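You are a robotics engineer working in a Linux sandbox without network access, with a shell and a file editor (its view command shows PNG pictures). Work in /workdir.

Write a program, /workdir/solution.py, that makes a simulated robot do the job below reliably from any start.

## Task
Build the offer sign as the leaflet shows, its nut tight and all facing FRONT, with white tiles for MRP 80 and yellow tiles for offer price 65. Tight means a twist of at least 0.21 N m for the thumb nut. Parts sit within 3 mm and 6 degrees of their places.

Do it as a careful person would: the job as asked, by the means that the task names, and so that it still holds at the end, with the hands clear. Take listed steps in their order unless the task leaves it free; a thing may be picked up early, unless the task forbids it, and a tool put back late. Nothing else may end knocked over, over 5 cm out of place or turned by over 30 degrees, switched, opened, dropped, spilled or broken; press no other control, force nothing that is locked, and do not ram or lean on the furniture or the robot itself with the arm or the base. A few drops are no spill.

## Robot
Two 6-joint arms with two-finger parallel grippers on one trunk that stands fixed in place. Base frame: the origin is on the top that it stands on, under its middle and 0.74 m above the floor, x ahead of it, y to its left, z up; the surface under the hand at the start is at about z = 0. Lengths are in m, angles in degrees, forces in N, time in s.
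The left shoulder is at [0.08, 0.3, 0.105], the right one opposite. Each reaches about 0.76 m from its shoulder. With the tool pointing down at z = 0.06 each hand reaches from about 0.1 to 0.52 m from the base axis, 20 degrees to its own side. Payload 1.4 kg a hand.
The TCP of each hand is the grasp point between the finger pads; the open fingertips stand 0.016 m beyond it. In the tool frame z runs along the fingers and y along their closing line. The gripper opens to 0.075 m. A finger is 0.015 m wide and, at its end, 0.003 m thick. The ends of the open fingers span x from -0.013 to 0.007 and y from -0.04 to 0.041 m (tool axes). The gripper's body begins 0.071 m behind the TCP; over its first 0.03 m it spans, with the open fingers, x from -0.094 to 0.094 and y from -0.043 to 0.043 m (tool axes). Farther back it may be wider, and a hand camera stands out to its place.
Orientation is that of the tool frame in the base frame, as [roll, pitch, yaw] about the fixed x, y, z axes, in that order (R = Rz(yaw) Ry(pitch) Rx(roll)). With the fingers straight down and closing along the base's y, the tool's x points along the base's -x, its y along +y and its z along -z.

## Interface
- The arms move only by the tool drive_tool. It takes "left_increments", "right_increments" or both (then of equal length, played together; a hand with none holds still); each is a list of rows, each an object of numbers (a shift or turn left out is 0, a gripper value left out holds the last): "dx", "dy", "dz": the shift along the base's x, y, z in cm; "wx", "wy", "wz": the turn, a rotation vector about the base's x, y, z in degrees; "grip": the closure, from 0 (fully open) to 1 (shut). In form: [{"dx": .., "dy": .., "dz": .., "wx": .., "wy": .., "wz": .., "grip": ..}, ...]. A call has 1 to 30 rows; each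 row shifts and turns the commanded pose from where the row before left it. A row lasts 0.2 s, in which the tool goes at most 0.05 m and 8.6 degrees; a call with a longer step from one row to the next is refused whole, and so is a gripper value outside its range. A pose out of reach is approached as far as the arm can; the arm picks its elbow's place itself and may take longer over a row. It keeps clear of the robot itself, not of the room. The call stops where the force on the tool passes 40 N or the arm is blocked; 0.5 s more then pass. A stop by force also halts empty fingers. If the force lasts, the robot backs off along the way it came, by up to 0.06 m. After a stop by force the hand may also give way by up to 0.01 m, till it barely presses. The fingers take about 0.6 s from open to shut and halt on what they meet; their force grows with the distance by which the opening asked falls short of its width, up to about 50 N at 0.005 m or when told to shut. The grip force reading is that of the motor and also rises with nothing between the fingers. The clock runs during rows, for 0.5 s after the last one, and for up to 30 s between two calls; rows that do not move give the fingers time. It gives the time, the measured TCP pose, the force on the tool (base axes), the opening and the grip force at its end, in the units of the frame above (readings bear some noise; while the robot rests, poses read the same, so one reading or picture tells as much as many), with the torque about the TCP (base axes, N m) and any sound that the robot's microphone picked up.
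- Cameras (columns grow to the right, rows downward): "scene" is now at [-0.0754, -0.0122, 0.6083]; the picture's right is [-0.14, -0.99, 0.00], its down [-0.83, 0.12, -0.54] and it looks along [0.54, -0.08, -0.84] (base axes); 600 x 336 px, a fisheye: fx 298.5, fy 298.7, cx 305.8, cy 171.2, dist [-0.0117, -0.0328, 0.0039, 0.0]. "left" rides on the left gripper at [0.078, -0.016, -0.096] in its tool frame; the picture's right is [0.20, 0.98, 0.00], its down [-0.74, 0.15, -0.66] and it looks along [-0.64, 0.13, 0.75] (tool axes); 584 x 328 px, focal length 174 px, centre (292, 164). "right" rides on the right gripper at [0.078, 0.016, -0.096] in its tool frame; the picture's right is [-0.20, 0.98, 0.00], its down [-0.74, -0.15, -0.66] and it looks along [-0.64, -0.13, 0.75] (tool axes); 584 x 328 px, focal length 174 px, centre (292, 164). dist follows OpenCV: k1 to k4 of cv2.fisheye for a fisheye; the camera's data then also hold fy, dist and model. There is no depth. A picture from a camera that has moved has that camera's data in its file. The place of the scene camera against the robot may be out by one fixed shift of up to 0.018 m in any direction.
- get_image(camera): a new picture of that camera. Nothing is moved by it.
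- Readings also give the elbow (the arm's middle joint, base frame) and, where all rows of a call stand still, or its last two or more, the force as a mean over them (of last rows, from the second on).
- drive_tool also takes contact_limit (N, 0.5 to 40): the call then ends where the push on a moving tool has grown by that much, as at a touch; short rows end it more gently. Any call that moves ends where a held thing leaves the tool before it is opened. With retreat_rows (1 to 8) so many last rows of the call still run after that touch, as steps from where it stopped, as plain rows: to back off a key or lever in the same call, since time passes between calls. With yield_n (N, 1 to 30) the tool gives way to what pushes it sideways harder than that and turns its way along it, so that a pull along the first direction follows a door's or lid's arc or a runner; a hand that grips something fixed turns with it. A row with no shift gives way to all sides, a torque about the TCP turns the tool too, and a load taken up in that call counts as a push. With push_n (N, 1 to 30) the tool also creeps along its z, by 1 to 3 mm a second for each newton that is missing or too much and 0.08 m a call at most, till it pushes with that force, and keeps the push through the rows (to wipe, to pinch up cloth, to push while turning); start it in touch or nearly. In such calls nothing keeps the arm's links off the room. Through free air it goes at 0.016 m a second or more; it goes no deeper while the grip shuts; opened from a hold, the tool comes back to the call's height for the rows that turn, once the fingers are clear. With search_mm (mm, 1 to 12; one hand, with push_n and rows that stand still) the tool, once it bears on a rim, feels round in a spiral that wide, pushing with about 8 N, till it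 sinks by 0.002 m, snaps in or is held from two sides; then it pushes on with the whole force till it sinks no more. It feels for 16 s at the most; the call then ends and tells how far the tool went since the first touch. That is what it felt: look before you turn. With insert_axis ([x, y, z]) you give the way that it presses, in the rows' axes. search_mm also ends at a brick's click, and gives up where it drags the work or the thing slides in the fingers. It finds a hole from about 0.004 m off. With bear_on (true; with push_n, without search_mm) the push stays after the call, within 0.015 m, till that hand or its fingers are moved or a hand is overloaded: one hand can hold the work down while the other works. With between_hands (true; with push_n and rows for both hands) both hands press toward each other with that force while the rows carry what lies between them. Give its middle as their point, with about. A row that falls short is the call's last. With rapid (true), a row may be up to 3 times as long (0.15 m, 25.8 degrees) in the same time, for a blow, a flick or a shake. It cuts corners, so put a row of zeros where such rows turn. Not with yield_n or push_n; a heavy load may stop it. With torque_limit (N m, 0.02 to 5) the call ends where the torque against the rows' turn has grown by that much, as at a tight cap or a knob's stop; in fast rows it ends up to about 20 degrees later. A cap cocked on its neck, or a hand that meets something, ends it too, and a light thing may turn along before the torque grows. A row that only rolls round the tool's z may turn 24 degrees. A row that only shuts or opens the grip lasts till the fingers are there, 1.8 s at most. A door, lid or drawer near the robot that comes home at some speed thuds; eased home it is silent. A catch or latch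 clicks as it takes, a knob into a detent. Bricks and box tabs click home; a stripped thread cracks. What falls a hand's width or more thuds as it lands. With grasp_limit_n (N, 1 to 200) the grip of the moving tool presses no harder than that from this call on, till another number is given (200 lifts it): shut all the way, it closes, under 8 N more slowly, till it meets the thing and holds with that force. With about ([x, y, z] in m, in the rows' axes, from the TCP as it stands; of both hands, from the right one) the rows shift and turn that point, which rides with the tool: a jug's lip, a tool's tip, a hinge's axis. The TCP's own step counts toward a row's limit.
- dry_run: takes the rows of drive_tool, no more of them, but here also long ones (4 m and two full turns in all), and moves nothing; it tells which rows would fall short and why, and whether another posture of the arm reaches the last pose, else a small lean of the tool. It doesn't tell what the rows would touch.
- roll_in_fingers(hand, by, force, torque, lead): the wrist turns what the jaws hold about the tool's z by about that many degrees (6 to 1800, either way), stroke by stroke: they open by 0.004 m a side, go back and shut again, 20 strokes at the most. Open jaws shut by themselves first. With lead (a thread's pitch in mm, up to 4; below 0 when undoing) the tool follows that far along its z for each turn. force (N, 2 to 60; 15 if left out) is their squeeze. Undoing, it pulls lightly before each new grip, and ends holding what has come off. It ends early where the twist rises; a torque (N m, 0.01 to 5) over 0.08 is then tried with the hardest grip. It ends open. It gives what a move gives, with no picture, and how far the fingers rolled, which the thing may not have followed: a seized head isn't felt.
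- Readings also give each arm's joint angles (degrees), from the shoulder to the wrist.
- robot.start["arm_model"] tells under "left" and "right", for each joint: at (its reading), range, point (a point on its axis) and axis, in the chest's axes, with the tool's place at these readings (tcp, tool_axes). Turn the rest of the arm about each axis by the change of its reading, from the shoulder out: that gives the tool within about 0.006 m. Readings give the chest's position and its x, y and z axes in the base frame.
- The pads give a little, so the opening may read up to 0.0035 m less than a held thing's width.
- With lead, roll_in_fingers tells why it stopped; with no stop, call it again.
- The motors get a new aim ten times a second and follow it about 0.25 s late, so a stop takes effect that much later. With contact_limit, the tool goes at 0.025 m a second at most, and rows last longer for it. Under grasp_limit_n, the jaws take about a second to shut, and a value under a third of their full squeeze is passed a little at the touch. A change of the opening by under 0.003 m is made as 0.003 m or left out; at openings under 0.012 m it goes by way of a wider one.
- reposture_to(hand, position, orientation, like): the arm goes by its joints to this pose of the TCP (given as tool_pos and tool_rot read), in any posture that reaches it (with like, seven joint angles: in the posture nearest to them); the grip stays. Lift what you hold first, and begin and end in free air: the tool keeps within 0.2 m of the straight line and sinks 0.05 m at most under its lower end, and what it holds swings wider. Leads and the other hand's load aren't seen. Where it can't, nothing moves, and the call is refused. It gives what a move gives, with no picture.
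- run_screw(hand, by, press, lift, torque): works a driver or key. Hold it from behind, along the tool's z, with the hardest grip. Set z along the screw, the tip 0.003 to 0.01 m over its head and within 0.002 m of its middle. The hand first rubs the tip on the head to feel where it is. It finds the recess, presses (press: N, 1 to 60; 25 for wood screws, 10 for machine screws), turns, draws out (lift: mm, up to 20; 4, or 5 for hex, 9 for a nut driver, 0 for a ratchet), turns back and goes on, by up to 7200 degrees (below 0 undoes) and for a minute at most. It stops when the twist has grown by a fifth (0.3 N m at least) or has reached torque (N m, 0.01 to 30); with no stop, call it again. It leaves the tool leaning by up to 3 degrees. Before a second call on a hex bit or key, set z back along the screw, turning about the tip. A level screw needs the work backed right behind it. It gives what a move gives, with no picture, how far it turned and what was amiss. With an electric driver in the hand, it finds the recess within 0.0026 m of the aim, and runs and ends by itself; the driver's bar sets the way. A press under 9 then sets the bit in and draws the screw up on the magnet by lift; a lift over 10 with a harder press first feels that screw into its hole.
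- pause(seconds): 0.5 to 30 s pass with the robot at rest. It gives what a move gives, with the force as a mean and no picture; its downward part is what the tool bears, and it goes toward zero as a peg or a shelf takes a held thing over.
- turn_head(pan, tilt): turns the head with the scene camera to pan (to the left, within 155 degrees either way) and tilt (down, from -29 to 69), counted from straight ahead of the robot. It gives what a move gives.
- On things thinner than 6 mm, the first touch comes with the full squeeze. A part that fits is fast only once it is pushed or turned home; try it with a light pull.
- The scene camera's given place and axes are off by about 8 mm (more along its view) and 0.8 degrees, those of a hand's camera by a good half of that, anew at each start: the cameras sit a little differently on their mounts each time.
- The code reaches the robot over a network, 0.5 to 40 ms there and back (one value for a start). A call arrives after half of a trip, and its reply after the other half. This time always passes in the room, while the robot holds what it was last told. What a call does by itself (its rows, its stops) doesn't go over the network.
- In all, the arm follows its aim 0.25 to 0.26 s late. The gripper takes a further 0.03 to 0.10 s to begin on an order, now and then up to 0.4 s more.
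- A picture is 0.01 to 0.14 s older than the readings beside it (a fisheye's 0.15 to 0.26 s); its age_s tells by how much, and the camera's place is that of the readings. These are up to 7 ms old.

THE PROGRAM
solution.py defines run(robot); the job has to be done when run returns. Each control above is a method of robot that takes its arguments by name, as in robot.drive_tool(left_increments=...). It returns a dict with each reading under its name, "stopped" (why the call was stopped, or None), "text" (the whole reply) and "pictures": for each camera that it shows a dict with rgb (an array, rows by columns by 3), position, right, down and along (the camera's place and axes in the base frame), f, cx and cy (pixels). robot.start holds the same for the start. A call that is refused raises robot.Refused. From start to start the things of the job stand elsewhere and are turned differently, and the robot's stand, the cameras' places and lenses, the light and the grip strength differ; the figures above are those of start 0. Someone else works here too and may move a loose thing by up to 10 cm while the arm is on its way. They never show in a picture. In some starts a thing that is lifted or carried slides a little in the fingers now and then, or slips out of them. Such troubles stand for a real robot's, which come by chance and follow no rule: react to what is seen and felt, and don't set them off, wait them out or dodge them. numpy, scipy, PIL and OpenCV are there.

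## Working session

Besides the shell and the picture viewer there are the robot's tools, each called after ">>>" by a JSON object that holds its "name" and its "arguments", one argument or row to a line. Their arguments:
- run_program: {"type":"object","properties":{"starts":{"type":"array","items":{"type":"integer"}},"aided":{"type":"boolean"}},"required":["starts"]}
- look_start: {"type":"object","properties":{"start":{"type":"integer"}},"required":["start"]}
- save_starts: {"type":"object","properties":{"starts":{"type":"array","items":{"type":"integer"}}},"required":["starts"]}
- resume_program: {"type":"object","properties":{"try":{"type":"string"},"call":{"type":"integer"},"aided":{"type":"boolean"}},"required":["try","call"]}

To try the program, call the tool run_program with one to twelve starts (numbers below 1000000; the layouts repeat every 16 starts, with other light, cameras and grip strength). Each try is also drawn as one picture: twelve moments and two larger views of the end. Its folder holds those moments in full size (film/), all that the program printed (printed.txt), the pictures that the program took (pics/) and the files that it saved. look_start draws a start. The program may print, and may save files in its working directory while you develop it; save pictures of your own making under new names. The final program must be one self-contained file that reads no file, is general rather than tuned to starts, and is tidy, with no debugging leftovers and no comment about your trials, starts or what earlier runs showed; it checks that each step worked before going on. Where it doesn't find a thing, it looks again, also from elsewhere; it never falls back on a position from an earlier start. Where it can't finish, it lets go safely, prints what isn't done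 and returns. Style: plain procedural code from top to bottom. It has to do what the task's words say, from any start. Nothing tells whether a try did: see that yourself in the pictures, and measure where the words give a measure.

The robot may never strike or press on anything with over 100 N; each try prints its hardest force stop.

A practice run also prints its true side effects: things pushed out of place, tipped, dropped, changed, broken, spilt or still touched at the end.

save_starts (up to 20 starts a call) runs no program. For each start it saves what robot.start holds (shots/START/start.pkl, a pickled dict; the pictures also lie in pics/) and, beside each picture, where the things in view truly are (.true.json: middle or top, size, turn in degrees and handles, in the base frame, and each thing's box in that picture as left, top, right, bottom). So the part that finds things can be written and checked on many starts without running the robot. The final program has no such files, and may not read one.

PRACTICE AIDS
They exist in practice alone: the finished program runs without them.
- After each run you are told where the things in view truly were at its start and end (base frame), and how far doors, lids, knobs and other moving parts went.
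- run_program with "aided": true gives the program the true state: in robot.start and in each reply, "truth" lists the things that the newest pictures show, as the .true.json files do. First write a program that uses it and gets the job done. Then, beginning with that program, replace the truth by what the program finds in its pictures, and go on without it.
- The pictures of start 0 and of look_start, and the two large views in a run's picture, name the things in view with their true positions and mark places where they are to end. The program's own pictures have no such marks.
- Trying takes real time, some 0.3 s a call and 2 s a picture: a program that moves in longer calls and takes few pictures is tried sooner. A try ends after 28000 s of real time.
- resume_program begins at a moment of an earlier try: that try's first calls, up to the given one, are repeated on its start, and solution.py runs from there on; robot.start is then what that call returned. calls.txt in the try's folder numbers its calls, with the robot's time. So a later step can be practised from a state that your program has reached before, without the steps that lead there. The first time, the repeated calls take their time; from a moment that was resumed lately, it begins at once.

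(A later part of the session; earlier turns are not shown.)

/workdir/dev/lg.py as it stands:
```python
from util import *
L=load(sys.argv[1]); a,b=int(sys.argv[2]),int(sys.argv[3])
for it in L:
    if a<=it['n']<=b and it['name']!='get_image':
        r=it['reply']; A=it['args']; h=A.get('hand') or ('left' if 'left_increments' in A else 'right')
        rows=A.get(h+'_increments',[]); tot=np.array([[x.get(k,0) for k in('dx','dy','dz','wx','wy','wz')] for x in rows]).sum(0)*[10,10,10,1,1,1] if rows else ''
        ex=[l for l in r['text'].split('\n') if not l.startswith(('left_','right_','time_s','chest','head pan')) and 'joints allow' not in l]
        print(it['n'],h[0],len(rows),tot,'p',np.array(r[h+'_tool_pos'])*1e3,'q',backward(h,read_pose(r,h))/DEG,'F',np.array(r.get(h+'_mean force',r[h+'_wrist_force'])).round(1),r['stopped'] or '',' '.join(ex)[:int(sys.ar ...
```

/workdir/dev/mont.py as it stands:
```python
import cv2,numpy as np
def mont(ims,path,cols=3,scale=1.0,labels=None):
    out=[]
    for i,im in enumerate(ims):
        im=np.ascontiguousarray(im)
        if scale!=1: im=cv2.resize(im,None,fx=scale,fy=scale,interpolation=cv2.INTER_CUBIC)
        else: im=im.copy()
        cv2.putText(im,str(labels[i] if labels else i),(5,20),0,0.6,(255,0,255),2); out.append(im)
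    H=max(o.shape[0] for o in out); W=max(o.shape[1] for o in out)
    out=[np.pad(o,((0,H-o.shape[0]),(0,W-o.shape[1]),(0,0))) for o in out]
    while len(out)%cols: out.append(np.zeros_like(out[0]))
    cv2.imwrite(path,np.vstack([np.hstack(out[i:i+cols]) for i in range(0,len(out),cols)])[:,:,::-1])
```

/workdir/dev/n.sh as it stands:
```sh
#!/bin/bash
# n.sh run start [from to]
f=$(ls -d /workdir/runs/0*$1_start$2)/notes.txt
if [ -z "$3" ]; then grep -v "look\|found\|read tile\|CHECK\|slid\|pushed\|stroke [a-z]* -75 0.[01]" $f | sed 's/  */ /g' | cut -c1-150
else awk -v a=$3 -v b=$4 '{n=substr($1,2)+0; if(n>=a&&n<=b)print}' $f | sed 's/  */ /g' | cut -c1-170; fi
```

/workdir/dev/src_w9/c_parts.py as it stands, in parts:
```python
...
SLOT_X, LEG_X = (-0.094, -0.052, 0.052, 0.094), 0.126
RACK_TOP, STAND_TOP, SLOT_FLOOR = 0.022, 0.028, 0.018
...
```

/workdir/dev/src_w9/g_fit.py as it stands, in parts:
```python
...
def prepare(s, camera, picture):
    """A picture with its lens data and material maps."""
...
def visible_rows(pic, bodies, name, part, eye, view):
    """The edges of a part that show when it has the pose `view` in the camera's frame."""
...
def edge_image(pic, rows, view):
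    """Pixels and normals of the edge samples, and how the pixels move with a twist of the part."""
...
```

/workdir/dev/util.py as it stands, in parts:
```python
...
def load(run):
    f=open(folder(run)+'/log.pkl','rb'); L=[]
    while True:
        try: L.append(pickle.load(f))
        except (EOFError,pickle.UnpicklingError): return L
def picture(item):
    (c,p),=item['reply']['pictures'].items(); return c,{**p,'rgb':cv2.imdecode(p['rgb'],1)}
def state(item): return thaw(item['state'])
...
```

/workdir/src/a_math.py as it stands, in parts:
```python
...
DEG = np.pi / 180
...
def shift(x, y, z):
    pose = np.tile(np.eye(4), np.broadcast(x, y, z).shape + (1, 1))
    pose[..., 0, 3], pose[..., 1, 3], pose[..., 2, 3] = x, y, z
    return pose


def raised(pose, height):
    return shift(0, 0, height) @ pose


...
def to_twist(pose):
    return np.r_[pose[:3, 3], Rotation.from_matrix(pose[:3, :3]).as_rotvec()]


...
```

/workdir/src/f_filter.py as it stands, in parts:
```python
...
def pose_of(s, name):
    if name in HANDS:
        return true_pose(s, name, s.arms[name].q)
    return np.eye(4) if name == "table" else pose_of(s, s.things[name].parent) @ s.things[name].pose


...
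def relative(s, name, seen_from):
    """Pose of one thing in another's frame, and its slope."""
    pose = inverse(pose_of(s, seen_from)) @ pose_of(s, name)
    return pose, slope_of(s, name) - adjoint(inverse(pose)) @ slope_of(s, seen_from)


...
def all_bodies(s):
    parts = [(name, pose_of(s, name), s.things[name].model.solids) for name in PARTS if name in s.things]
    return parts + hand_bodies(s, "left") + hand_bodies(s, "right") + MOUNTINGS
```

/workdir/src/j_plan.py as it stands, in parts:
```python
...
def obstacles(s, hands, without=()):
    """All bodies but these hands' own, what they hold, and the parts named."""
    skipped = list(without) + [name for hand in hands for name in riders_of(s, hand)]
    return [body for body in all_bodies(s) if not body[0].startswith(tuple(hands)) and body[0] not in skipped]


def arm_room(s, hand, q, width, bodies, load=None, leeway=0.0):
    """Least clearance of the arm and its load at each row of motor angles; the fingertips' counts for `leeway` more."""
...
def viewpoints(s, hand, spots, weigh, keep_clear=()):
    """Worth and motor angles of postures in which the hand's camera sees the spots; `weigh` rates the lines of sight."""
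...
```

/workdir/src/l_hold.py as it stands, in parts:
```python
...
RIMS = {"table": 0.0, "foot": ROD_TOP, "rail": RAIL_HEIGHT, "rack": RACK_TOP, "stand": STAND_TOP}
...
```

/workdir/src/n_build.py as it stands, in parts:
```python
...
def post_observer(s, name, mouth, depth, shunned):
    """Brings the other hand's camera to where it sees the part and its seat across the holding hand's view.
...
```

View /workdir/v/a.png

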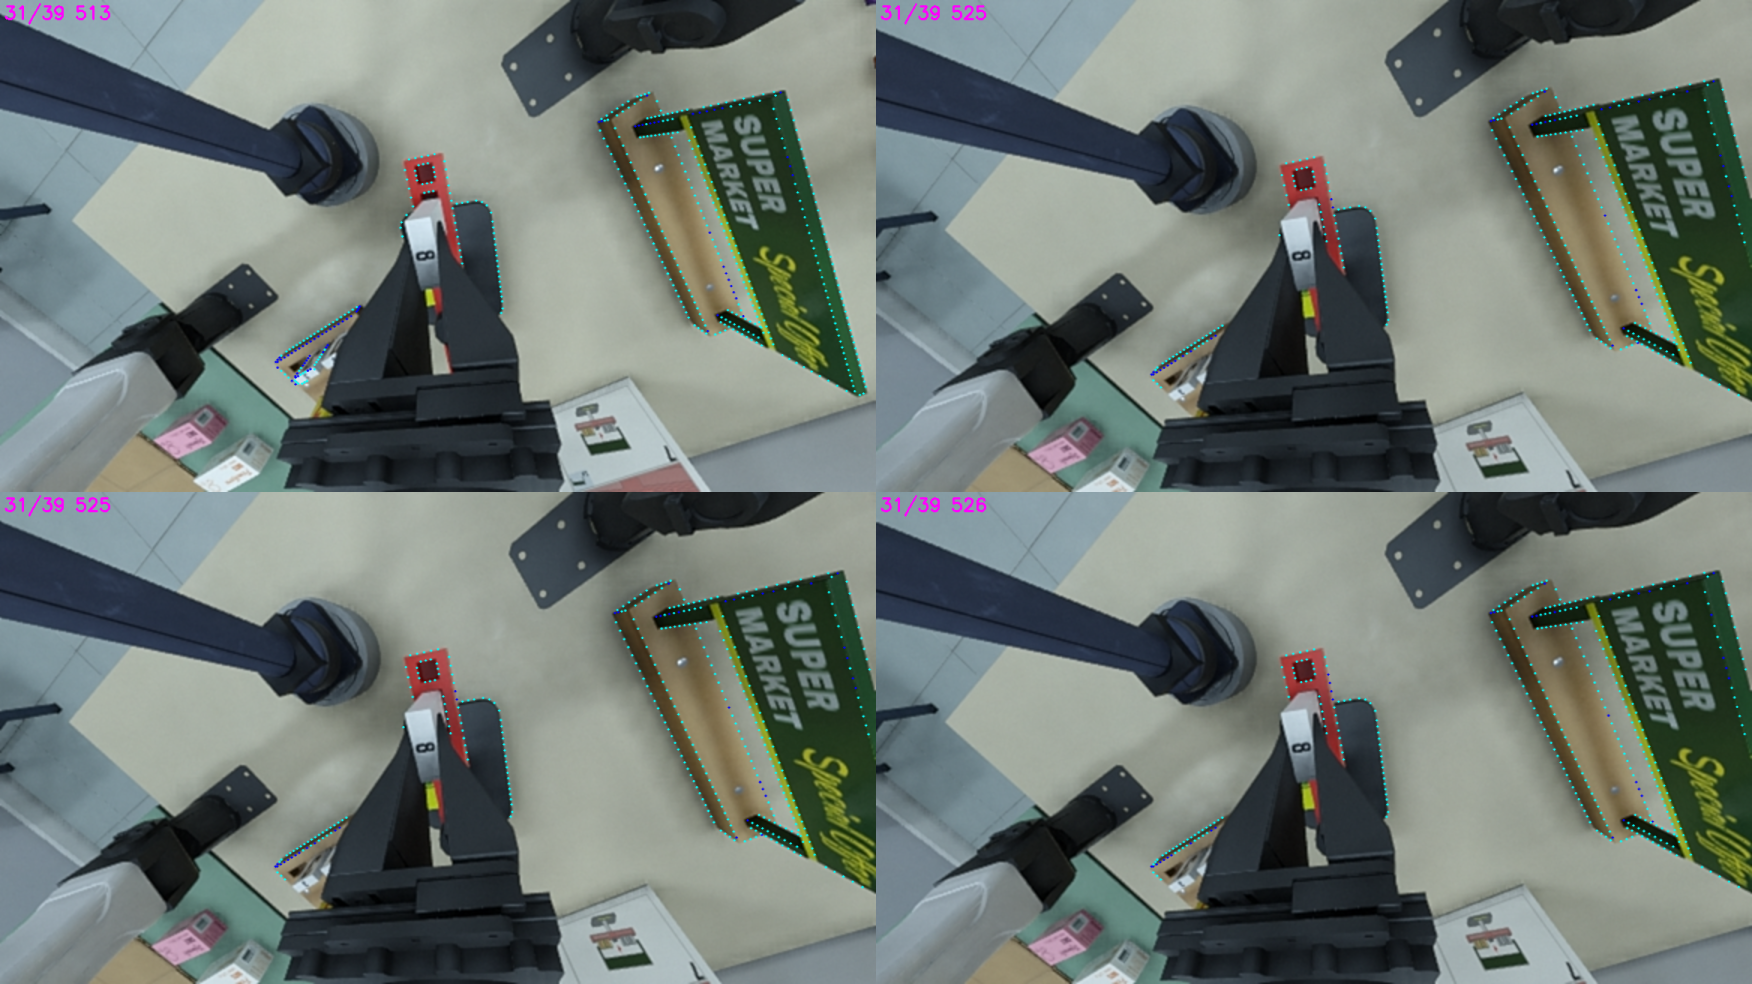

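```bash
cd /workdir; cat src/j_plan.py src/i_move.py
```

```text
from i_move import *
# ---------------------------------------------------------------- room to move

AMPLE = 0.04  # a clearance beyond this counts for nothing more
ARM_BERTH = 0.025  # extra room that one arm leaves the other
PARKED = {hand: np.array([30 * SIDE[hand], -10, 80, 65, 0, 0]) * DEG for hand in HANDS}


def skin(solids, spacing):
    """Points spread over the surfaces of the solids."""
    points = []
    for body in solids:
        for a, b, c in body.corners[ConvexHull(body.corners).simplices]:
            count = int(3 * max(np.linalg.norm(b - a), np.linalg.norm(c - a), np.linalg.norm(c - b)) / spacing) + 1
            u, v = np.tril_indices(count + 1)
            points.append(a + np.outer(count - u, b - a) / count + np.outer(v, c - a) / count)
    corners = [body.corners for body in solids]
    points, kept = np.vstack(corners + points), []
    while len(points):
        kept.append(points[0])
        points = points[np.linalg.norm(points - points[0], axis=1) > 0.75 * spacing]
    return np.array(kept)


FINGER_SKIN = np.vstack([FINGER_TIP, skin(FINGERS[1].solids, 0.012)])
HAND_SKINS = {hand: skin([BODY] + CAMERA_SOLIDS[hand], 0.016) for hand in HANDS}
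LINK_SKINS = [skin(solids, spacing) for solids, spacing in zip(LINK_SOLIDS, (0.05, 0.045, 0.028, 0.03))]
LINK_SKINS[0] = LINK_SKINS[0][LINK_SKINS[0][:, 2] > 0.05]  # the shoulder itself can't give way
PART_SKINS = {kind: skin(part.solids, 0.014) for kind, part in MODELS.items()}


def skin_of(s, name):
    return apply(pose_of(s, name), PART_SKINS[s.things[name].kind])


def clearance(s, bodies, points, table=True):
    """Distance of each point from the bodies, the clutter and, unless it is left out, the table top."""
    flat = points.reshape(-1, 3)
    room = np.minimum(flat[:, 2], AMPLE) if table else np.full(len(flat), AMPLE)
    if s.clutter is not None:
        cells = (flat - np.r_[GRID[0, 0], 0]) / (2 * CELL)
        room = np.minimum(room, ndimage.map_coordinates(s.clutter, cells.T, order=1, mode="nearest"))
    x, y, z = np.ascontiguousarray(flat.T)
    for name, pose, solids in bodies:
        corners, berth = apply(pose, np.vstack([body.corners for body in solids])), ARM_BERTH * name.startswith(HANDS)
        low, high = corners.min(0) - AMPLE - berth, corners.max(0) + AMPLE + berth
        near = np.flatnonzero((z < high[2]) & (z > low[2]) & (y < high[1]) & (y > low[1]) & (x < high[0]) & (x > low[0]))
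        if len(near):
            room[near] = np.minimum(room[near], -depth_in(solids, apply(inverse(pose), flat[near])) - berth)
    return room.reshape(points.shape[:-1])


def obstacles(s, hands, without=()):
    """All bodies but these hands' own, what they hold, and the parts named."""
    skipped = list(without) + [name for hand in hands for name in riders_of(s, hand)]
    return [body for body in all_bodies(s) if not body[0].startswith(tuple(hands)) and body[0] not in skipped]


def arm_room(s, hand, q, width, bodies, load=None, leeway=0.0):
    """Least clearance of the arm and its load at each row of motor angles; the fingertips' counts for `leeway` more."""
    arm = s.arms[hand]
    poses = base_error(hand, arm.errors) @ np.array(links(hand, np.nan_to_num(q + joint_errors(hand, arm, q))))
    finger = FINGER_SKIN + [0, width / 2, 0]
    points = np.vstack([finger, finger * [1, -1, 1], HAND_SKINS[hand]])
    grip = apply(poses[4], points)
    room = (clearance(s, bodies, grip) + leeway * ramp(points[:, 2], -0.015, 0.005)).min(-1)
    limbs = np.concatenate([apply(pose, link) for pose, link in zip(poses, LINK_SKINS)], -2)
    room = np.minimum(room, clearance(s, [body for body in bodies if body[0] not in ("base", "unknown")], limbs).min(-1))
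    if load is not None:
        load = apply(poses[4], load)
        room = np.minimum(room, clearance(s, bodies, load).min(-1))
        grip = np.concatenate([grip, load], -2)
    own = -depth_in(LINK_SOLIDS[0], apply(inverse(poses[0]), grip)).max(-1) + 0.005
    outward = apply(turn(2, -np.nan_to_num(q[..., 0])) @ inverse(BASE[hand]) @ poses[3], np.zeros(3))[..., 0]
    return np.where((joint_room(q) < -0.2 * DEG) | (outward < 0.05), -1, np.minimum(room, own))


def load_of(s, hand):
    """Points on all that the hand carries, in the tool's frame, or None."""
    points = [apply(relative(s, name, hand)[0], PART_SKINS[s.things[name].kind]) for name in riders_of(s, hand)]
    return np.vstack(points) if points else None


def within_reach(s, hand, poses, pivot=np.zeros(3)):
    """Motor angles for tool poses; where the wrist can't bend far enough, the tool leans about the pivot instead."""
    q = motor_angles(s, hand, poses)
    for _ in range(4):
        excess = np.nan_to_num(np.maximum(q[..., 3] - JOINT_HIGH[3] + 0.1 * DEG, 0))
        centre = shift(*np.moveaxis(apply(poses, pivot), -1, 0)) @ turn(2, np.nan_to_num(q[..., 0]))
        poses = centre @ turn(1, -0.7 * excess) @ inverse(centre) @ poses
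        q = motor_angles(s, hand, poses)
    return q


def leg_is_clear(s, hand, a, b, trip):
    """Whether the straight way between two sets of angles is clear; near the trip's ends less room will do."""
    q = np.linspace(a, b, int(np.abs(b - a).max() / (2.5 * DEG)) + 2)
    needed = np.min([0.7 * room + 0.03 * trip.berth * np.abs(q - end).max(1) / DEG for end, room in trip.ends], 0)
    needed = np.minimum(needed, trip.berth)
    return all((arm_room(s, hand, q[k::3], s.arms[hand].width, trip.bodies, trip.load) > needed[k::3]).all()
               for k in range(min(3, len(q))))


def waypoints(s, hand, start, goal, trip):
    """Clear postures to pass through: first those straight above the ends, then random ones along the way."""
    above = within_reach(s, hand, raised(true_pose(s, hand, start), np.array([0.04, 0.09])))
    above = np.vstack([above, within_reach(s, hand, raised(true_pose(s, hand, goal), np.array([0.04, 0.09])))])
    mix, size = s.random.uniform(-0.1, 1.1, (400, 1)).clip(0, 1), s.random.uniform(0.1, 1.5, (400, 1))
    vias = start + mix * (goal - start) + size * s.random.normal([0, -25, -25, 0, 0, 0], [8, 8, 12, 14, 8, 15], (400, 6)) * DEG
    vias = np.clip(vias, JOINT_LOW + 2 * DEG, JOINT_HIGH - 2 * DEG)
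    vias = vias[np.argsort(np.linalg.norm(vias - start, axis=1) + np.linalg.norm(vias - goal, axis=1))]
    vias = vias[arm_room(s, hand, vias, s.arms[hand].width, trip.bodies, trip.load) > trip.berth + 0.002]
    return list(above[joint_room(above) > -0.2 * DEG]) + list(vias[::max(1, len(vias) // 50)])


def route(s, hand, goal, trip):
    """Motor angles that lead to the goal within the trip's berth, by way of up to two postures; None if there are none."""
    start, outs, ins = s.arms[hand].q, [], []
    if leg_is_clear(s, hand, start, goal, trip):
        return [goal]
    for via in waypoints(s, hand, start, goal, trip):
        leaves, arrives = (leg_is_clear(s, hand, end, via, trip) for end in (start, goal))
        if leaves and arrives:
            return [via, via, goal]
        pairs = [(via, other) for other in ins[:2] + ins[2:][-2:]] * leaves
        pairs += [(other, via) for other in outs[:2] + outs[2:][-2:]] * arrives
        for first, second in pairs:
            if leg_is_clear(s, hand, first, second, trip):
                return [first, first, second, second, goal]
        outs, ins = outs + [via] * leaves, ins + [via] * arrives
    return None


def try_travel(s, hand, goal, pace=1.0):
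    """Goes to the motor angles by the widest way, the slower the narrower it is; tells whether there is one."""
    ends, trip = np.array([s.arms[hand].q, goal]), SimpleNamespace(bodies=obstacles(s, [hand]), load=load_of(s, hand))
    rooms = arm_room(s, hand, ends, s.arms[hand].width, trip.bodies, trip.load)
    trip.ends = list(zip(ends, np.minimum(rooms, rooms / 0.7) - 0.001))
    for trip.berth in (0.02, 0.014, 0.011, 0.009, 0.007) if rooms[1] > -0.005 else ():
        path = route(s, hand, goal, trip)
        if path is not None:
            follow_freely(s, hand, path, pace=np.clip(min(trip.berth, rooms[1]) / 0.02, 0.4, pace))
            return True
    return False


def travel(s, hand, goal, pace=1.0):
    if not try_travel(s, hand, goal, pace):
        raise Setback(f"the {hand} arm finds no clear way")


def line_to(s, hand, goal, pivot=np.zeros(3), **options):
    """Takes the tool along a straight line to the goal."""
    start = pose_of(s, hand)
    twist = to_twist(inverse(start) @ goal)
    count = int(max(np.linalg.norm(twist[:3]) / 0.008, np.linalg.norm(twist[3:]) / (4 * DEG))) + 1
    poses = np.array([start @ from_twist(twist * k / count) for k in range(1, count + 1)])
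    follow(s, hand, within_reach(s, hand, poses, pivot), **options)


def park(s, *hands):
    for hand in hands:
        if np.abs(s.arms[hand].q - PARKED[hand]).max() > 4 * DEG:
            travel(s, hand, PARKED[hand])


def viewpoints(s, hand, spots, weigh, keep_clear=()):
    """Worth and motor angles of postures in which the hand's camera sees the spots; `weigh` rates the lines of sight."""
    def angles(low, high):
        return s.random.uniform(low, high, 8000) * DEG

    arm, mount, middle = s.arms[hand], s.things[hand + " camera"].pose, spots.mean(0)
    azimuth = np.arctan2(*(middle - BASE[hand][:3, 3])[1::-1])
    eyes = (turn(2, azimuth + angles(-30, 30)) @ turn(1, angles(-75, 25)) @ turn(0, angles(-40, 40))
            @ turn(2, angles(-110, 110)) @ DOWN @ mount)
    sight = (eyes @ turn(0, angles(-5, 28)) @ turn(1, angles(-35, 35)))[:, :3, 2]
    distance = s.random.uniform(0.11, 0.4, len(eyes))
    eyes[:, :3, 3] = middle - distance[:, None] * sight
    q, seen = motor_angles(s, hand, eyes @ inverse(mount)), apply(inverse(eyes), spots)
    worth = weigh(sight) * (joint_room(q) > 4 * DEG) * (np.abs(q[:, 4]) < 42 * DEG) / (distance + 0.08)
    q, eyes, seen, worth = (values[worth > 0] for values in (q, eyes, seen, worth))
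    shows = (np.abs(seen[..., 0]) < 1.4 * seen[..., 2]) & (np.abs(seen[..., 1]) < 0.85 * seen[..., 2])
    for pose, solids in [(np.eye(4), [BODY])] + [(finger_offset(s, hand, side), FINGERS[side].solids) for side in FINGERS]:
        shows &= ~hides(solids, (inverse(pose) @ mount)[:3, 3], apply(inverse(pose) @ mount, seen), 3 * MM)
    bodies, views = obstacles(s, [hand]), []
    for _, pose, solids in bodies:
        if depth_in(solids, apply(inverse(pose), middle)) > -0.25:
            shows &= ~hides(solids, (inverse(pose) @ eyes)[:, None, :3, 3], apply(inverse(pose), spots), -1 * MM)
    worth *= shows.mean(1) ** 2 / (1 + 0.06 * np.linalg.norm(q - arm.q, axis=1))
    ranked = np.argsort(-worth)[:(worth > 0).sum()]
    while len(ranked) and len(views) < 6:
        batch, ranked = ranked[:100], ranked[100:]
        clear = batch[arm_room(s, hand, q[batch], arm.width, bodies + list(keep_clear)) > 0.028]
        views += [(worth[k], hand, q[k]) for k in clear]
    return views


def go_to_view(s, hands, spots, weigh, keep_clear=()):
    """Brings the camera of one of the hands to where it sees the spots best; gives that hand, or None."""
    views = [view for hand in hands for view in viewpoints(s, hand, spots, weigh, keep_clear)]
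    return next((hand for _, hand, goal in sorted(views, key=lambda view: -view[0])[:5] if try_travel(s, hand, goal)), None)
from h_find import *
# ---------------------------------------------------------------- driving the arms
# The joints stick till the command leads them by STICTION, so each command is given that lead.

ROW_SHIFT, ROW_TURN = 0.04, 7.5 * DEG


def take_reading(s, reading):
    s.reading = reading
    for hand, arm in s.arms.items():
        q = backward(hand, read_pose(reading, hand))
        if np.abs(q - arm.q).max() > 0.08 * DEG:
            allow_for_move(s, hand, np.abs(q - arm.q).max())
            arm.slack = np.clip(arm.slack + (q - arm.q) / (0.2 * DEG), -1, 1)
        arm.q, arm.width = q, reading[hand + "_width"]


def rows_through(hand, aims, pace=1.0):
    """Rows for drive_tool that lead through the joint angles, each within a row's limits."""
    rows = []
    for a, b in zip(aims, aims[1:]):
        poses = forward(hand, np.linspace(a, b, 9))
        far = np.linalg.norm(np.diff(poses[:, :3, 3], axis=0), axis=1).max() / ROW_SHIFT
        turned = Rotation.from_matrix(poses[1:, :3, :3] @ inverse(poses[:-1, :3, :3])).magnitude().max() / ROW_TURN
        poses = forward(hand, np.linspace(a, b, int(8 * max(far, turned, np.abs(b - a).max() / 8 / ROW_TURN) / pace) + 2))
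        shifts = 100 * np.diff(poses[:, :3, 3], axis=0)
        turns = Rotation.from_matrix(poses[1:, :3, :3] @ inverse(poses[:-1, :3, :3])).as_rotvec(degrees=True)
        rows += [dict(zip(("dx", "dy", "dz", "wx", "wy", "wz"), row)) for row in np.c_[shifts, turns].tolist()]
    return rows


def drive(s, hand, aims, pace=1.0, rest=1, retries=2, **options):
    """Commands the joint angles one after the other. Where the wrist meets its end, it goes on from there."""
    arm, load = s.arms[hand], held_by(s, hand)
    aims = np.array([arm.aim] + [np.clip(aim, JOINT_LOW - 0.5 * DEG, JOINT_HIGH + 0.5 * DEG) for aim in aims])
    rows = rows_through(hand, aims, pace) + [{} for _ in range(rest)]
    for first in range(0, len(rows), 30):
        take_reading(s, s.robot.drive_tool(**{hand + "_increments": rows[first:first + 30]}, **options))
        trouble = s.reading["stopped"] or ("out of reach" in s.reading["text"] and "out of reach")
        if s.reading["stopped"]:
            for each in s.arms.values():
                each.aim = each.q.copy()
        elif trouble:
            arm.aim = arm.q + arm.sticks.mean(0)
        if load and arm.width < 0.003:
            forget(s, load)
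            raise Setback(f"the {load} slipped out")
        if "joint 4 at its end" in s.reading["text"] and arm.q[3] > 0 and retries and not s.reading["stopped"]:
            arm.aim[3] = JOINT_HIGH[3] + 1.5 * DEG
            gaps = np.linalg.norm(aims - arm.q, axis=1)
            leg = np.argmin(gaps[:-1] + gaps[1:] - np.linalg.norm(np.diff(aims, axis=0), axis=1))
            return drive(s, hand, aims[leg + 1:], pace, rest, retries - 1, **options)
        if trouble:
            raise Setback(f"the {hand} arm stopped: {trouble}")
    arm.aim = aims[-1]


def set_opening(s, hand, opening, **options):
    take_reading(s, s.robot.drive_tool(**{hand + "_increments": [{"grip": float(1 - opening / OPEN)}]}, **options))


def relax(s, hand):
    """Takes the command back to where the arm is, so that it no longer presses on anything."""
    arm = s.arms[hand]
    drive(s, hand, [arm.q + arm.sticks.mean(0)], pace=0.3)


def with_lead(arm, path):
    """Commands that bring the sticking joints along the path."""
    if np.isnan(path).any():
        raise Setback("a pose is out of reach")
    aims, at, lead = [], arm.q, arm.aim - arm.q
    for q in path:
        moves = np.abs(q - at) > 0.1 * DEG
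        lead = np.where(moves, np.where(q > at, arm.sticks[1], arm.sticks[0]), lead)
        at = np.where(moves, q, at)
        aims.append(at + lead)
    return aims


def adjust_sticks(arm, change):
    """Corrects the leads that the joints need either way, as far as their friction can account for."""
    low, high = arm.sticks + change
    middle = np.clip((low + high) / 2, -1.3 * STICTION, 1.3 * STICTION)
    arm.sticks = middle + np.outer((-1, 1), np.clip((high - low) / 2, 0.5 * STICTION, 1.4 * STICTION))


JOINT_SETS = np.array(list(np.ndindex(*[2] * 6)), bool)[1:]


def settle(s, hand, goal, point, tolerance, tries=10):
    """Brings a frame that rides on the tool to the goal, within a tolerance for each of its six freedoms.

    No joint can be set finer than about a tenth of a degree, so each try moves as few of them as it can.
    """
    arm, extra = s.arms[hand], np.zeros(6)
    for attempt in range(tries + 1):
        error = to_twist(inverse(pose_of(s, hand) @ point) @ goal) / tolerance
        if np.abs(error).max() < 1 or attempt == tries:
            return np.abs(error).max()
        slope = adjoint(inverse(point)) @ joint_twists(hand, arm.q) / tolerance[:, None]
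        options = []
        for joints in JOINT_SETS:
            part, step = slope[:, joints], np.zeros(6)
            step[joints] = np.linalg.solve(part.T @ part + np.eye(joints.sum()) / (4 * DEG) ** 2, part.T @ error)
            step = np.clip(arm.q + step, JOINT_LOW, JOINT_HIGH + 0.3 * DEG) - arm.q
            scatter = (slope ** 2) @ (joints * (0.12 * DEG) ** 2)
            options.append((((error - slope @ step) ** 2 + scatter).sum() + 0.02 * joints.sum(), step))
        step = min(options, key=lambda option: option[0])[1]
        before, way = arm.q, (step > 0).astype(int)
        lead = np.where(step != 0, arm.sticks[way, range(6)] + extra * (extra * step > 0), arm.sticks.mean(0))
        drive(s, hand, [arm.q + step + lead], rest=2)
        moved = (arm.q - before) * np.sign(step) > 0.13 * DEG
        surprise = moved * np.clip(arm.aim - arm.q - arm.sticks[way, range(6)], -0.6 * DEG, 0.6 * DEG)
        adjust_sticks(arm, surprise * np.where(np.arange(2)[:, None] == way, 0.55, 0.15))
        extra = np.where(moved, 0, extra * (extra * step > 0) + 0.12 * DEG * np.sign(step))


def follow(s, hand, path, **options):
    drive(s, hand, with_lead(s.arms[hand], path), **options)


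def pin_command(s, hand):
    """Stops and long runs of rows leave it unsure where the command lies; a move on the spot sets it anew."""
    aim = np.clip(s.arms[hand].q, JOINT_LOW, JOINT_HIGH)
    pose = forward(hand, aim)
    angles = Rotation.from_matrix(pose[:3, :3]).as_euler("xyz", degrees=True)
    with suppress(s.robot.Refused):
        take_reading(s, s.robot.reposture_to(hand=hand, position=pose[:3, 3].tolist(), orientation=angles.tolist(),
                                             like=s.reading[hand + "_joint angles"]))
        s.arms[hand].aim = aim


def follow_freely(s, hand, path, **options):
    """A move through free air; where the joints come to rest also tells what lead they need."""
    arm = s.arms[hand]
    pin_command(s, hand)
    last = path[-1] - ([arm.q] + list(path))[-2]
    follow(s, hand, path, rest=2, **options)
    surprise = (np.abs(last) > DEG) * (arm.aim - arm.q - arm.sticks[1 * (last > 0), range(6)])
    adjust_sticks(arm, 0.5 * np.clip(surprise, -DEG, DEG))
```

```bash
cd /workdir; cat src/f_filter.py src/d_hand.py
```

```text
from e_pic import *
# ---------------------------------------------------------------- the estimate
# Each thing has a pose on a parent (the table, a hand or another thing) and six states: a twist in its own frame.

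PARTS = ["foot", "rail", "rack", "stand", "header", "nut", "column"] + TILES
CAMERAS = ["scene camera", "left camera", "right camera"]
STATES = 2 * len(ARM_SPREAD) + 6 * len(PARTS + CAMERAS)


def spread_of(x, y, z, roll, pitch, yaw):
    """Standard deviations of a twist, from millimetres and degrees."""
    return np.array([x * MM, y * MM, z * MM, roll * DEG, pitch * DEG, yaw * DEG])


def read_pose(reading, hand):
    pose = shift(*reading[hand + "_tool_pos"])
    pose[:3, :3] = Rotation.from_euler("xyz", reading[hand + "_tool_rot"], degrees=True).as_matrix()
    return pose


def given_eye(picture):
    pose = shift(*picture["position"])
    pose[:3, :3] = Rotation.from_matrix(np.c_[picture["right"], picture["down"], picture["along"]]).as_matrix()
    return pose


def new_state(robot):
    s = SimpleNamespace(robot=robot, reading=robot.start, arms={}, things={}, cov=np.zeros((STATES, STATES)),
                        random=np.random.default_rng(0), table={}, heights=0, clutter=None, seen=False,
                        last_seen={}, lookalikes=[], site=None, origin=None, rail_checked=False, nut_snug=False)
    for k, hand in enumerate(HANDS):
        pose, at = read_pose(robot.start, hand), slice(k * len(ARM_SPREAD), (k + 1) * len(ARM_SPREAD))
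        q = backward(hand, pose)
        s.arms[hand] = SimpleNamespace(at=at, errors=ARM_MEAN.copy(), q=q, aim=q, slack=np.zeros(6),
                                       sticks=np.array([-STICTION, STICTION]),
                                       width=robot.start[hand + "_width"])
        s.cov[at, at] = np.diag(ARM_SPREAD ** 2)
        mount = inverse(pose) @ given_eye(robot.start["pictures"][hand])
        enter(s, hand + " camera", hand, mount, spread_of(5, 5, 5, 0.45, 0.45, 0.45))
    return s


def enter(s, name, parent, pose, spread, kind=None):
    """Puts a thing into the estimate and forgets what was known of it."""
    first = 2 * len(ARM_SPREAD) + 6 * (PARTS + CAMERAS).index(name)
    at = slice(first, first + 6)
    s.things[name] = SimpleNamespace(at=at, parent=parent, pose=pose, model=MODELS.get(kind or name), kind=kind or name)
    s.cov[at], s.cov[:, at] = 0, 0
    s.cov[at, at] = np.diag(spread ** 2)


def loosen(s, name, spread, frame=np.eye(4)):
    """Allows for a small unseen move of a thing, in a frame that is given in its own."""
    root = adjoint(frame) * spread
    s.cov[s.things[name].at, s.things[name].at] += root @ root.T


def turn_round(s, name):
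    """Takes the other side of a part for its front."""
    thing, signs = s.things[name], np.array([-1, -1, 1, -1, -1, 1])
    thing.pose = thing.pose @ turn(2, np.pi)
    s.cov[thing.at] *= signs[:, None]
    s.cov[:, thing.at] *= signs


def forget(s, name):
    s.last_seen[name] = pose_of(s, name)
    del s.things[name]


def parent_of(s, name):
    return s.things[name].parent if name in s.things else None


def held_by(s, hand):
    return next((name for name in PARTS if parent_of(s, name) == hand), None)


def riders_of(s, parent):
    """The parts that move with a hand or a part."""
    direct = [name for name in PARTS if parent_of(s, name) == parent]
    return direct + [name for rider in direct for name in riders_of(s, rider)]


def pose_of(s, name):
    if name in HANDS:
        return true_pose(s, name, s.arms[name].q)
    return np.eye(4) if name == "table" else pose_of(s, s.things[name].parent) @ s.things[name].pose


def slope_of(s, name):
    """Twist of a hand or thing, in its own frame, for a change of each state."""
    slope = np.zeros((6, STATES))
    if name in HANDS:
        arm = s.arms[name]
        q = arm.q + joint_errors(name, arm, arm.q)
        twists = joint_twists(name, q)
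        slope[:, arm.at] = np.hstack([adjoint(inverse(forward(name, q)) @ BASE[name]), twists,
                                      twists * weight_levers(name, arm.q), -twists * arm.slack, twists])
    elif name != "table":
        thing = s.things[name]
        slope = adjoint(inverse(thing.pose)) @ slope_of(s, thing.parent)
        slope[:, thing.at] += np.eye(6)
    return slope


def relative(s, name, seen_from):
    """Pose of one thing in another's frame, and its slope."""
    pose = inverse(pose_of(s, seen_from)) @ pose_of(s, name)
    return pose, slope_of(s, name) - adjoint(inverse(pose)) @ slope_of(s, seen_from)


def hand_over(s, name, parent):
    """Lets a thing ride on another parent from now on, where it is."""
    thing = s.things[name]
    pose, slope = relative(s, name, parent)
    change = np.eye(STATES)
    change[thing.at] = slope
    s.cov = change @ s.cov @ change.T
    thing.pose, thing.parent = pose, parent


def nudge(s, change):
    for arm in s.arms.values():
        arm.errors = arm.errors + change[arm.at]
    for thing in s.things.values():
        thing.pose = thing.pose @ from_twist(change[thing.at])


def observe(s, name, seen_from, pose, weight, offset=np.eye(4)):
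    """Takes in that a frame on the thing has this pose in another's frame, with the given information matrix."""
    values, vectors = np.linalg.eigh((weight + weight.T) / 2)
    root, total = (vectors * np.sqrt(np.maximum(values, 0))).T, np.zeros(STATES)
    for _ in range(2):
        now, slope = relative(s, name, seen_from)
        slope = root @ adjoint(inverse(offset)) @ slope
        gain = s.cov @ slope.T @ np.linalg.inv(slope @ s.cov @ slope.T + np.eye(6))
        change = gain @ (root @ to_twist(inverse(now @ offset) @ pose) + slope @ total) - total
        nudge(s, change)
        total += change
    s.cov -= gain @ slope @ s.cov
    s.cov = (s.cov + s.cov.T) / 2


def allow_for_move(s, hand, size):
    """After a move the joints' play is another one, and their offsets are known a little less well."""
    arm = s.arms[hand]
    play, offsets = (np.arange(STATES)[arm.at][which] for which in (PLAY, OFFSET))
    arm.errors[PLAY] = 0
    s.cov[play], s.cov[:, play] = 0, 0
    s.cov[play, play] = (0.07 * DEG) ** 2
    s.cov[offsets, offsets] += (0.1 * DEG) ** 2 * size


def finger_offset(s, hand, side):
    return shift(0, side * s.arms[hand].width / 2, 0)


def hand_bodies(s, hand):
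    """Name, pose and solids of each piece of an arm."""
    arm, tool = s.arms[hand], pose_of(s, hand)
    poses = base_error(hand, arm.errors) @ np.array(links(hand, arm.q + joint_errors(hand, arm, arm.q)))
    bodies = [(hand + " link", pose, solids) for pose, solids in zip(poses, LINK_SOLIDS)]
    bodies += [(f"{hand} finger {side}", tool @ finger_offset(s, hand, side), FINGERS[side].solids) for side in FINGERS]
    return bodies + [(hand + " body", tool, [BODY]), (hand + " camera", tool, CAMERA_SOLIDS[hand])]


def all_bodies(s):
    parts = [(name, pose_of(s, name), s.things[name].model.solids) for name in PARTS if name in s.things]
    return parts + hand_bodies(s, "left") + hand_bodies(s, "right") + MOUNTINGS
from c_parts import *
# ---------------------------------------------------------------- the robot's own shape

OPEN = 0.075
# A finger is a tapering plate; its corners are given in the tool's frame with its pad on y = 0.
FINGER_OUTER = np.array([[6.85, 3, 11], [7.36, 6.98, -13.2], [7.48, 22.6, -51]]) * MM
FINGER_FAR = np.array([[-5.69, -0.56, 13.9], [-52.4, 2.06, -39]]) * MM
FINGER_TIP = np.array([[7, 0, 16], [7, 3, 16], [-7, 0, 16], [-7, 3, 16]]) * MM
FINGER_WAIST = np.array([[7.5, 0, -13], [7.5, 7, -13], [-31, 0, -13], [-31, 7, -13]]) * MM
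FINGER_ROOT = np.array([[9, 0, -68], [9, 29, -68], [-80, 0, -68], [-80, 29, -68]]) * MM
BODY = solid([[x, y, z] for x in (-0.094, 0.008) for y in (-0.05, 0.05) for z in (-0.066, -0.1)])
LINK_SOLIDS = ([box(0, 0.075, 0.085, -0.045, 0.3)], [box(0.125, 0.31, 0.07, 0.0, 0.095)],
               [box(0, 0.07, 0.07, -0.07, 0.035), box(0.027, 0.122, 0.066, -0.107, -0.04)],
               [cylinder(0.034, -0.07, 0.02)])
MOUNTINGS = [("pole", np.eye(4), [cylinder(0.056, 0, 0.05)]), ("scene camera", np.eye(4), [box(-0.005, 0.07, 0.07, 0, 0.5)])]
MOUNTINGS += [("base", BASE[hand], [cylinder(0.06, -0.105, 0), box(0, 0.08, 0.21, -0.105, -0.095)]) for hand in HANDS]


def camera_solids(hand):
    """The hand's camera and the stalk that it sits on."""
    middle = np.array([0.083, -0.017 * SIDE[hand], -0.102])
    cube = np.array([[x, y, z] for x in (-1, 1) for y in (-1, 1) for z in (-1, 1)])
    return [solid(middle + 0.02 * cube), solid(np.vstack([middle + 0.007 * cube, [-0.02, 0, -0.125] + 0.007 * cube]))]


def finger_model(side):
    """The finger on that side of the tool's y, with the edges that the hand's own camera sees."""
    flip, dark, edges = np.array([1, side, 1]), (DARK, DARK), []
    for a, b, left, right, count in ((FINGER_OUTER[1], FINGER_OUTER[0], X, Y + 0.2 * Z, 8),
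                                     (FINGER_OUTER[2], FINGER_OUTER[1], X, Y + 0.4 * Z, 16),
                                     (FINGER_FAR[0], FINGER_FAR[1], -Y, Z - X, 20)):
        start, end = (a, b)[::side]
        edges += line(start * flip, end * flip, left * flip, right * flip, dark, count)
    halves = ((FINGER_TIP, FINGER_WAIST), (FINGER_WAIST, FINGER_ROOT))
    return model(edges, [solid(np.vstack(half) * flip) for half in halves], creases=False)


FINGERS = {side: finger_model(side) for side in (-1, 1)}
CAMERA_SOLIDS = {hand: camera_solids(hand) for hand in HANDS}
```

```bash
cd /workdir/dev; cat > t17.py <<'E'
from util import *
note=lambda *a:None
L={it['n']:it for it in load('31/39')}
s=state(L[513]); name='tile 2'
print(pose_of(s,'rail').round(3), s.arms['left'].q/DEG, s.arms['right'].q/DEG)
seat=shift(SLOT_X[0],0,SLOT_FLOOR); depth=RIMS['rail']-SLOT_FLOOR
mouth=pose_of(s,'rail')@raised(seat,depth)
def gtv(s,hands,spots,weigh,keep=()):
    v=[view for hand in hands for view in viewpoints(s,hand,spots,weigh,keep)]
    print(len(v),[(round(w,2),(q/DEG).round()) for w,h,q in v[:3]])
    v=[view for hand in hands for view in viewpoints(s,hand,spots,weigh,())]
    print('no keep',len(v),[(round(w,2),(q/DEG).round()) for w,h,q in v[:3]])
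    print('start room',arm_room(s,'left',s.arms['left'].q,s.arms['left'].width,obstacles(s,['left'])))
go_to_view=gtv
post_observer(s,name,mouth,depth,[])
c,p=picture(L[513]); pic=prepare(s,c,p)
view,slope=relative(s,name,pic.camera)
rows=visible_rows(pic,all_bodies(s),name,s.things[name].model,pose_of(s,pic.camera),view); e=edge_image(pic,rows,view); print(len(rows),e.border.sum())
print(to_twist(s.things[name].pose)*U)
s2=state(L[512]); print(to_twist(s2.things[name].pose)*U)
E
python t17.py; python lg.py 31/39 509 526 150 | head -30
```

```text
[[ 0.91  0.41 -0.    0.18]
 [-0.41  0.91 -0.    0.04]
 [ 0.    0.    1.    0.09]
 [ 0.    0.    0.    1.  ]] [ 30.43 -10.47  81.11  64.86   0.18  -0.12] [ 68.85  20.07  70.22  85.89 -21.73  96.76]
14 9
[-19.75   0.04  48.66   0.02 157.68  -0.05]
[-19.32   0.    48.72   0.   158.74   0.  ]
509 r 8 [ 4.74 -0.87 44.27 -0.59 -1.55 -0.53] p [ 187.8 -242.9   97.6] q [-17.82 -28.62 137.99  78.11 -18.74  74.03] F [-0.4 -1.2 -4.2]  
510 r 0  p [ 188.  -243.2   97.7] q [-17.9  -28.84 138.03  78.06 -18.7   74.13] F [ 0.1  0.2 -1.2]  
511 r 29 [-92.91 329.99  95.22  -0.67  -3.12  65.57] p [100.1  86.8 200.2] q [ 68.85  20.07  70.22  85.89 -21.73  96.76] F [1.4 0.4 2.7]  
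519 r 5 [ 2.55 -4.63 -7.2   2.07  0.31  0.17] p [ 98.1  83.3 181.7] q [ 68.54  18.73  76.72  81.49 -22.81  96.66] F [2.6 6.9 4.1]  
520 r 3 [ 2.78  2.41  0.24 -0.42 -1.24  0.12] p [ 98.2  83.7 181.2] q [ 68.59  18.83  76.66  81.43 -22.71  96.53] F [-1.8 -2.2 -3. ]  
521 r 3 [ 0.24  0.37 -0.5   0.06 -0.21  0.22] p [ 97.8  83.8 181.2] q [ 68.66  18.71  76.83  81.24 -22.69  96.64] F [-1.6 -3.2 -3.5]  
522 r 3 [-0.17 -0.52  5.33  0.65 -0.37 -0.73] p [ 98.3  84.1 182. ] q [ 68.65  18.66  76.67  81.25 -22.57  96.71] F [-1.3 -2.1 -4.1]  
523 r 3 [ 0.57  0.56 -5.06 -0.52 -0.01  0.71] p [ 98.7  84.  181.8] q [ 68.57  18.79  76.55  81.36 -22.59  96.42] F [-1.  -1.4 -2.7]  
524 r 3 [-2.65 -1.92  1.81 -0.6   1.46 -1.83] p [ 98.9  84.7 182.3] q [ 68.61  18.71  76.54  81.37 -22.57  97.59] F [1.1 3.  0.3]  
```

```bash
cd /workdir/dev; sed -i 's/^go_to_view=gtv/import util; util.go_to_view=gtv/' t17.py; python t17.py | tail -7; ./n.sh 31 37 | tail -14 | head -8; ./n.sh 31 44 | grep -B3 -A3 SETBACK | head -30
```

```text
 [ 0.    0.    0.    1.  ]] [ 30.43 -10.47  81.11  64.86   0.18  -0.12] [ 68.85  20.07  70.22  85.89 -21.73  96.76]
0 []
no keep 0 []
start room 0.04
14 9
[-19.75   0.04  48.66   0.02 157.68  -0.05]
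[-19.32   0.    48.72   0.   158.74   0.  ]
#390 391s placed nut [-0.1 -0.2 0.5 -0.1 0. -0. ] err [-2.6 1.8 0.5 -0. ]
#517 590s stroke left -25 0.35 F=[ 3.9 -5.2 3.6] T=[0.11, -0.05, 0.35] w=31.0 5.29 0.273
#524 595s stroke left 32 0.57 F=[-5.1 6.3 -8. ] T=[0.02, -0.27, 0.57] w=30.7 4.75 1.23
#533 602s nut nut [ -0.1 -0.1 119.7 -0.2 0.1 -0. ] [-0.7 0.6 85.8 0. -0. -0.5] err [-2.4 2.3 -0.2 -0. ]
#536 605s PICK tile 2 right 0.19 [ 0. 0. 53. 0. 28. 0.]
#546 611s lifted right F=[-0.1 0.1 -4.2] T=[-0.08, -0.08, 0.0] w=11.2
#571 632s SETBACK the tile 2 can't be made out in the fingers
#596 649s SETBACK the tile 2 can't be made out in the fingers
#276 266s placed rail [-0.4 0.4 -0.1 -0.2 -0. -0.2] err [ 0.5 4.4 -0.1 -0. ]
#281 271s PICK nut left 1 [ 0. 0. 19.5 -4.1 -6.2 -67.4]
#291 279s lifted left F=[-0.5 0.2 -4.3] T=[-0.02, -0.03, 0.03] w=30.1
#314 311s SETBACK the nut can't be made out in the fingers
#339 354s SETBACK the nut can't be made out in the fingers
#358 387s SETBACK the nut can't be made out in the fingers
#391 432s SETBACK the nut can't be made out in the fingers
#411 461s SETBACK the nut can't be made out in the fingers
#430 494s SETBACK the nut can't be made out in the fingers
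#451 519s lined nut [-0.5 -0.6 2.5 -1.3 0.6 -0.8] err [-0.2 5. -0.5 -0. ]
#463 528s lined nut [ 0.1 -0.1 0.3 -0.6 0.9 3.4] err [ 0. 4.3 -0.7 -0. ]
#464 529s dip left [ 0.8 -0.1 -3. -1.1 1.2 3.3] F=[-0.8 2.2 0.4] T=[-0.05, 0.01, -0.06] w=30.1
```

```bash
cd /workdir/dev; diff src_w9/j_plan.py ../src/j_plan.py | head -120; diff src_w9/n_build.py ../src/n_build.py | head -60
```

```text
32,33c32,37
< def clearance(s, bodies, points, floor=0.01):
<     """Distance of each point from the bodies, the clutter and the table top, which counts as lying `floor` lower."""
---
> def skin_of(s, name):
>     return apply(pose_of(s, name), PART_SKINS[s.things[name].kind])
> 
> 
> def clearance(s, bodies, points, table=True):
>     """Distance of each point from the bodies, the clutter and, unless it is left out, the table top."""
35c39
<     room = np.minimum(flat[:, 2] + floor, AMPLE)
---
>     room = np.minimum(flat[:, 2], AMPLE) if table else np.full(len(flat), AMPLE)
55,56c59,60
< def arm_room(s, hand, q, width, bodies, load=None):
<     """Least clearance of the arm at each row of motor angles; the fingertips and a load may go close by things."""
---
> def arm_room(s, hand, q, width, bodies, load=None, leeway=0.0):
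>     """Least clearance of the arm and its load at each row of motor angles; the fingertips' counts for `leeway` more."""
62c66
<     room = (clearance(s, bodies, grip) + 0.008 * ramp(points[:, 2], -0.015, 0.005)).min(-1)
---
>     room = (clearance(s, bodies, grip) + leeway * ramp(points[:, 2], -0.015, 0.005)).min(-1)
67c71
<         room = np.minimum(room, clearance(s, bodies, load, 0).min(-1))
---
>         room = np.minimum(room, clearance(s, bodies, load).min(-1))
112,130c116,130
< def route(s, hand, goal):
<     """Motor angles that lead to the goal clear of everything, by way of up to two postures; None if there are none."""
<     start, trip = s.arms[hand].q, SimpleNamespace(bodies=obstacles(s, [hand]), load=load_of(s, hand))
<     rooms = arm_room(s, hand, np.array([start, goal]), s.arms[hand].width, trip.bodies, trip.load)
<     trip.ends = list(zip((start, goal), np.minimum(rooms, rooms / 0.7) - 0.001))
<     for trip.berth in (0.02, 0.014, 0.011, 0.009, 0.007) if rooms[1] >= 0 else ():
<         if leg_is_clear(s, hand, start, goal, trip):
<             return [goal]
<         outs, ins = [], []
<         for via in waypoints(s, hand, start, goal, trip):
<             leaves, arrives = (leg_is_clear(s, hand, end, via, trip) for end in (start, goal))
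<             if leaves and arrives:
<                 return [via, via, goal]
<             pairs = [(via, other) for other in ins[:2] + ins[2:][-2:]] * leaves
<             pairs += [(other, via) for other in outs[:2] + outs[2:][-2:]] * arrives
<             for first, second in pairs:
<                 if leg_is_clear(s, hand, first, second, trip):
<                     return [first, first, second, second, goal]
<             outs, ins = outs + [via] * leaves, ins + [via] * arrives
---
> def route(s, hand, goal, trip):
>     """Motor angles that lead to the goal within the trip's berth, by way of up to two postures; None if there are none."""
>     start, outs, ins = s.arms[hand].q, [], []
>     if leg_is_clear(s, hand, start, goal, trip):
>         return [goal]
>     for via in waypoints(s, hand, start, goal, trip):
>         leaves, arrives = (leg_is_clear(s, hand, end, via, trip) for end in (start, goal))
>         if leaves and arrives:
>             return [via, via, goal]
>         pairs = [(via, other) for other in ins[:2] + ins[2:][-2:]] * leaves
>         pairs += [(other, via) for other in outs[:2] + outs[2:][-2:]] * arrives
>         for first, second in pairs:
>             if leg_is_clear(s, hand, first, second, trip):
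>                 return [first, first, second, second, goal]
>         outs, ins = outs + [via] * leaves, ins + [via] * arrives
134,136c134,148
< def travel(s, hand, goal, **options):
<     path = None if np.isnan(goal).any() else route(s, hand, goal)
<     if path is None:
---
> def try_travel(s, hand, goal, pace=1.0):
>     """Goes to the motor angles by the widest way, the slower the narrower it is; tells whether there is one."""
>     ends, trip = np.array([s.arms[hand].q, goal]), SimpleNamespace(bodies=obstacles(s, [hand]), load=load_of(s, hand))
>     rooms = arm_room(s, hand, ends, s.arms[hand].width, trip.bodies, trip.load)
>     trip.ends = list(zip(ends, np.minimum(rooms, rooms / 0.7) - 0.001))
>     for trip.berth in (0.02, 0.014, 0.011, 0.009, 0.007) if rooms[1] > -0.005 else ():
>         path = route(s, hand, goal, trip)
>         if path is not None:
>             follow_freely(s, hand, path, pace=np.clip(min(trip.berth, rooms[1]) / 0.02, 0.4, pace))
>             return True
>     return False
> 
> 
> def travel(s, hand, goal, pace=1.0):
>     if not try_travel(s, hand, goal, pace):
138d149
<     follow_freely(s, hand, path, **options)
190,195c201
<     for _, hand, goal in sorted(views, key=lambda view: -view[0])[:5]:
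<         path = route(s, hand, goal)
<         if path is not None:
<             follow_freely(s, hand, path)
<             return hand
<     return None
---
>     return next((hand for _, hand, goal in sorted(views, key=lambda view: -view[0])[:5] if try_travel(s, hand, goal)), None)
20c20
<     """Twist of a held part, in its own frame, for a turn of the shoulder."""
---
>     """Twist of a held part, in its own frame, and the rise of its tips, for a turn of the shoulder."""
22c22,23
<     return adjoint(inverse(thing.pose)) @ joint_twists(thing.parent, s.arms[thing.parent].q)[:, 1]
---
>     way = adjoint(inverse(thing.pose)) @ joint_twists(thing.parent, s.arms[thing.parent].q)[:, 1]
>     return way, way[2] + np.cross(way[3:], tips_of(name))[:, 2]
32,33c33,34
<     points = PART_SKINS[s.things[name].kind]
<     spots = np.vstack([apply(pose_of(s, name), points[::len(points) // 12 + 1]), apply(mouth, np.repeat(tips_of(name), 6, 0))])
---
>     points = skin_of(s, name)
>     spots = np.vstack([points[::len(points) // 12 + 1], apply(mouth, np.repeat(tips_of(name), 6, 0))])
74,76c75,76
<         way = shoulder_way(s, name)
<         lowest = (way[2] + np.cross(way[3:], tips_of(name))[:, 2]).max()
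<         return pose_of(s, parent) @ mouth @ from_twist(0.003 * way / lowest)
---
>         way, rises = shoulder_way(s, name)
>         return pose_of(s, parent) @ mouth @ from_twist(0.003 * way / rises.max())
94c94
<     arm, sink = s.arms[hand], -(heights_over(s, name, mouth).mean() + depth) / shoulder_way(s, name)[2]
---
>     arm, sink = s.arms[hand], (-(heights_over(s, name, mouth) + depth) / shoulder_way(s, name)[1]).max()
116c116
<         if fits_well(inspect(s, apply(pose_of(s, name), PART_SKINS[s.things[name].kind]), weigh).fits[name]):
---
>         if fits_well(inspect(s, skin_of(s, name), weigh).fits[name]):
140c140
<         dip(s, name, raised(mouth(), ledge), min(0.0055, depth + ledge))
---
>         dip(s, name, raised(mouth(), ledge), min(0.0042 if name == "header" else 0.0055, depth + ledge))
222c222,225
<     """One stroke through the angles, with the fingertips clear of the rail; tells whether the twist reached the limit."""
---
>     """One stroke through the angles, with the fingertips clear of the rail, or till the twist has reached the limit.
> 
>     Gives the twist. Fingers that roll off the nut show that it is snug.
>     """
231,234c234,235
<         grip.sag += 0.7 * low
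<         if abs(low) > 0.0015:
<             follow(s, hand, way(angles[0], angles[0]), rest=2)
<         else:
---
>         grip.sag = np.clip(grip.sag + 0.7 * low, -0.003, 0.006)
>         if abs(low) < 0.0015:
235a237
>         follow(s, hand, way(angles[0], angles[0]), rest=2)
238,240c240,246
<         follow(s, hand, way(start, end), rest=2)
<         twist = abs(s.reading[hand + "_ft_torque"][2])
<         if twist > limit:
---
>         try:
>             follow(s, hand, way(start, end), rest=2)
>         except Setback:
>             if s.arms[hand].width > 0.029:
```

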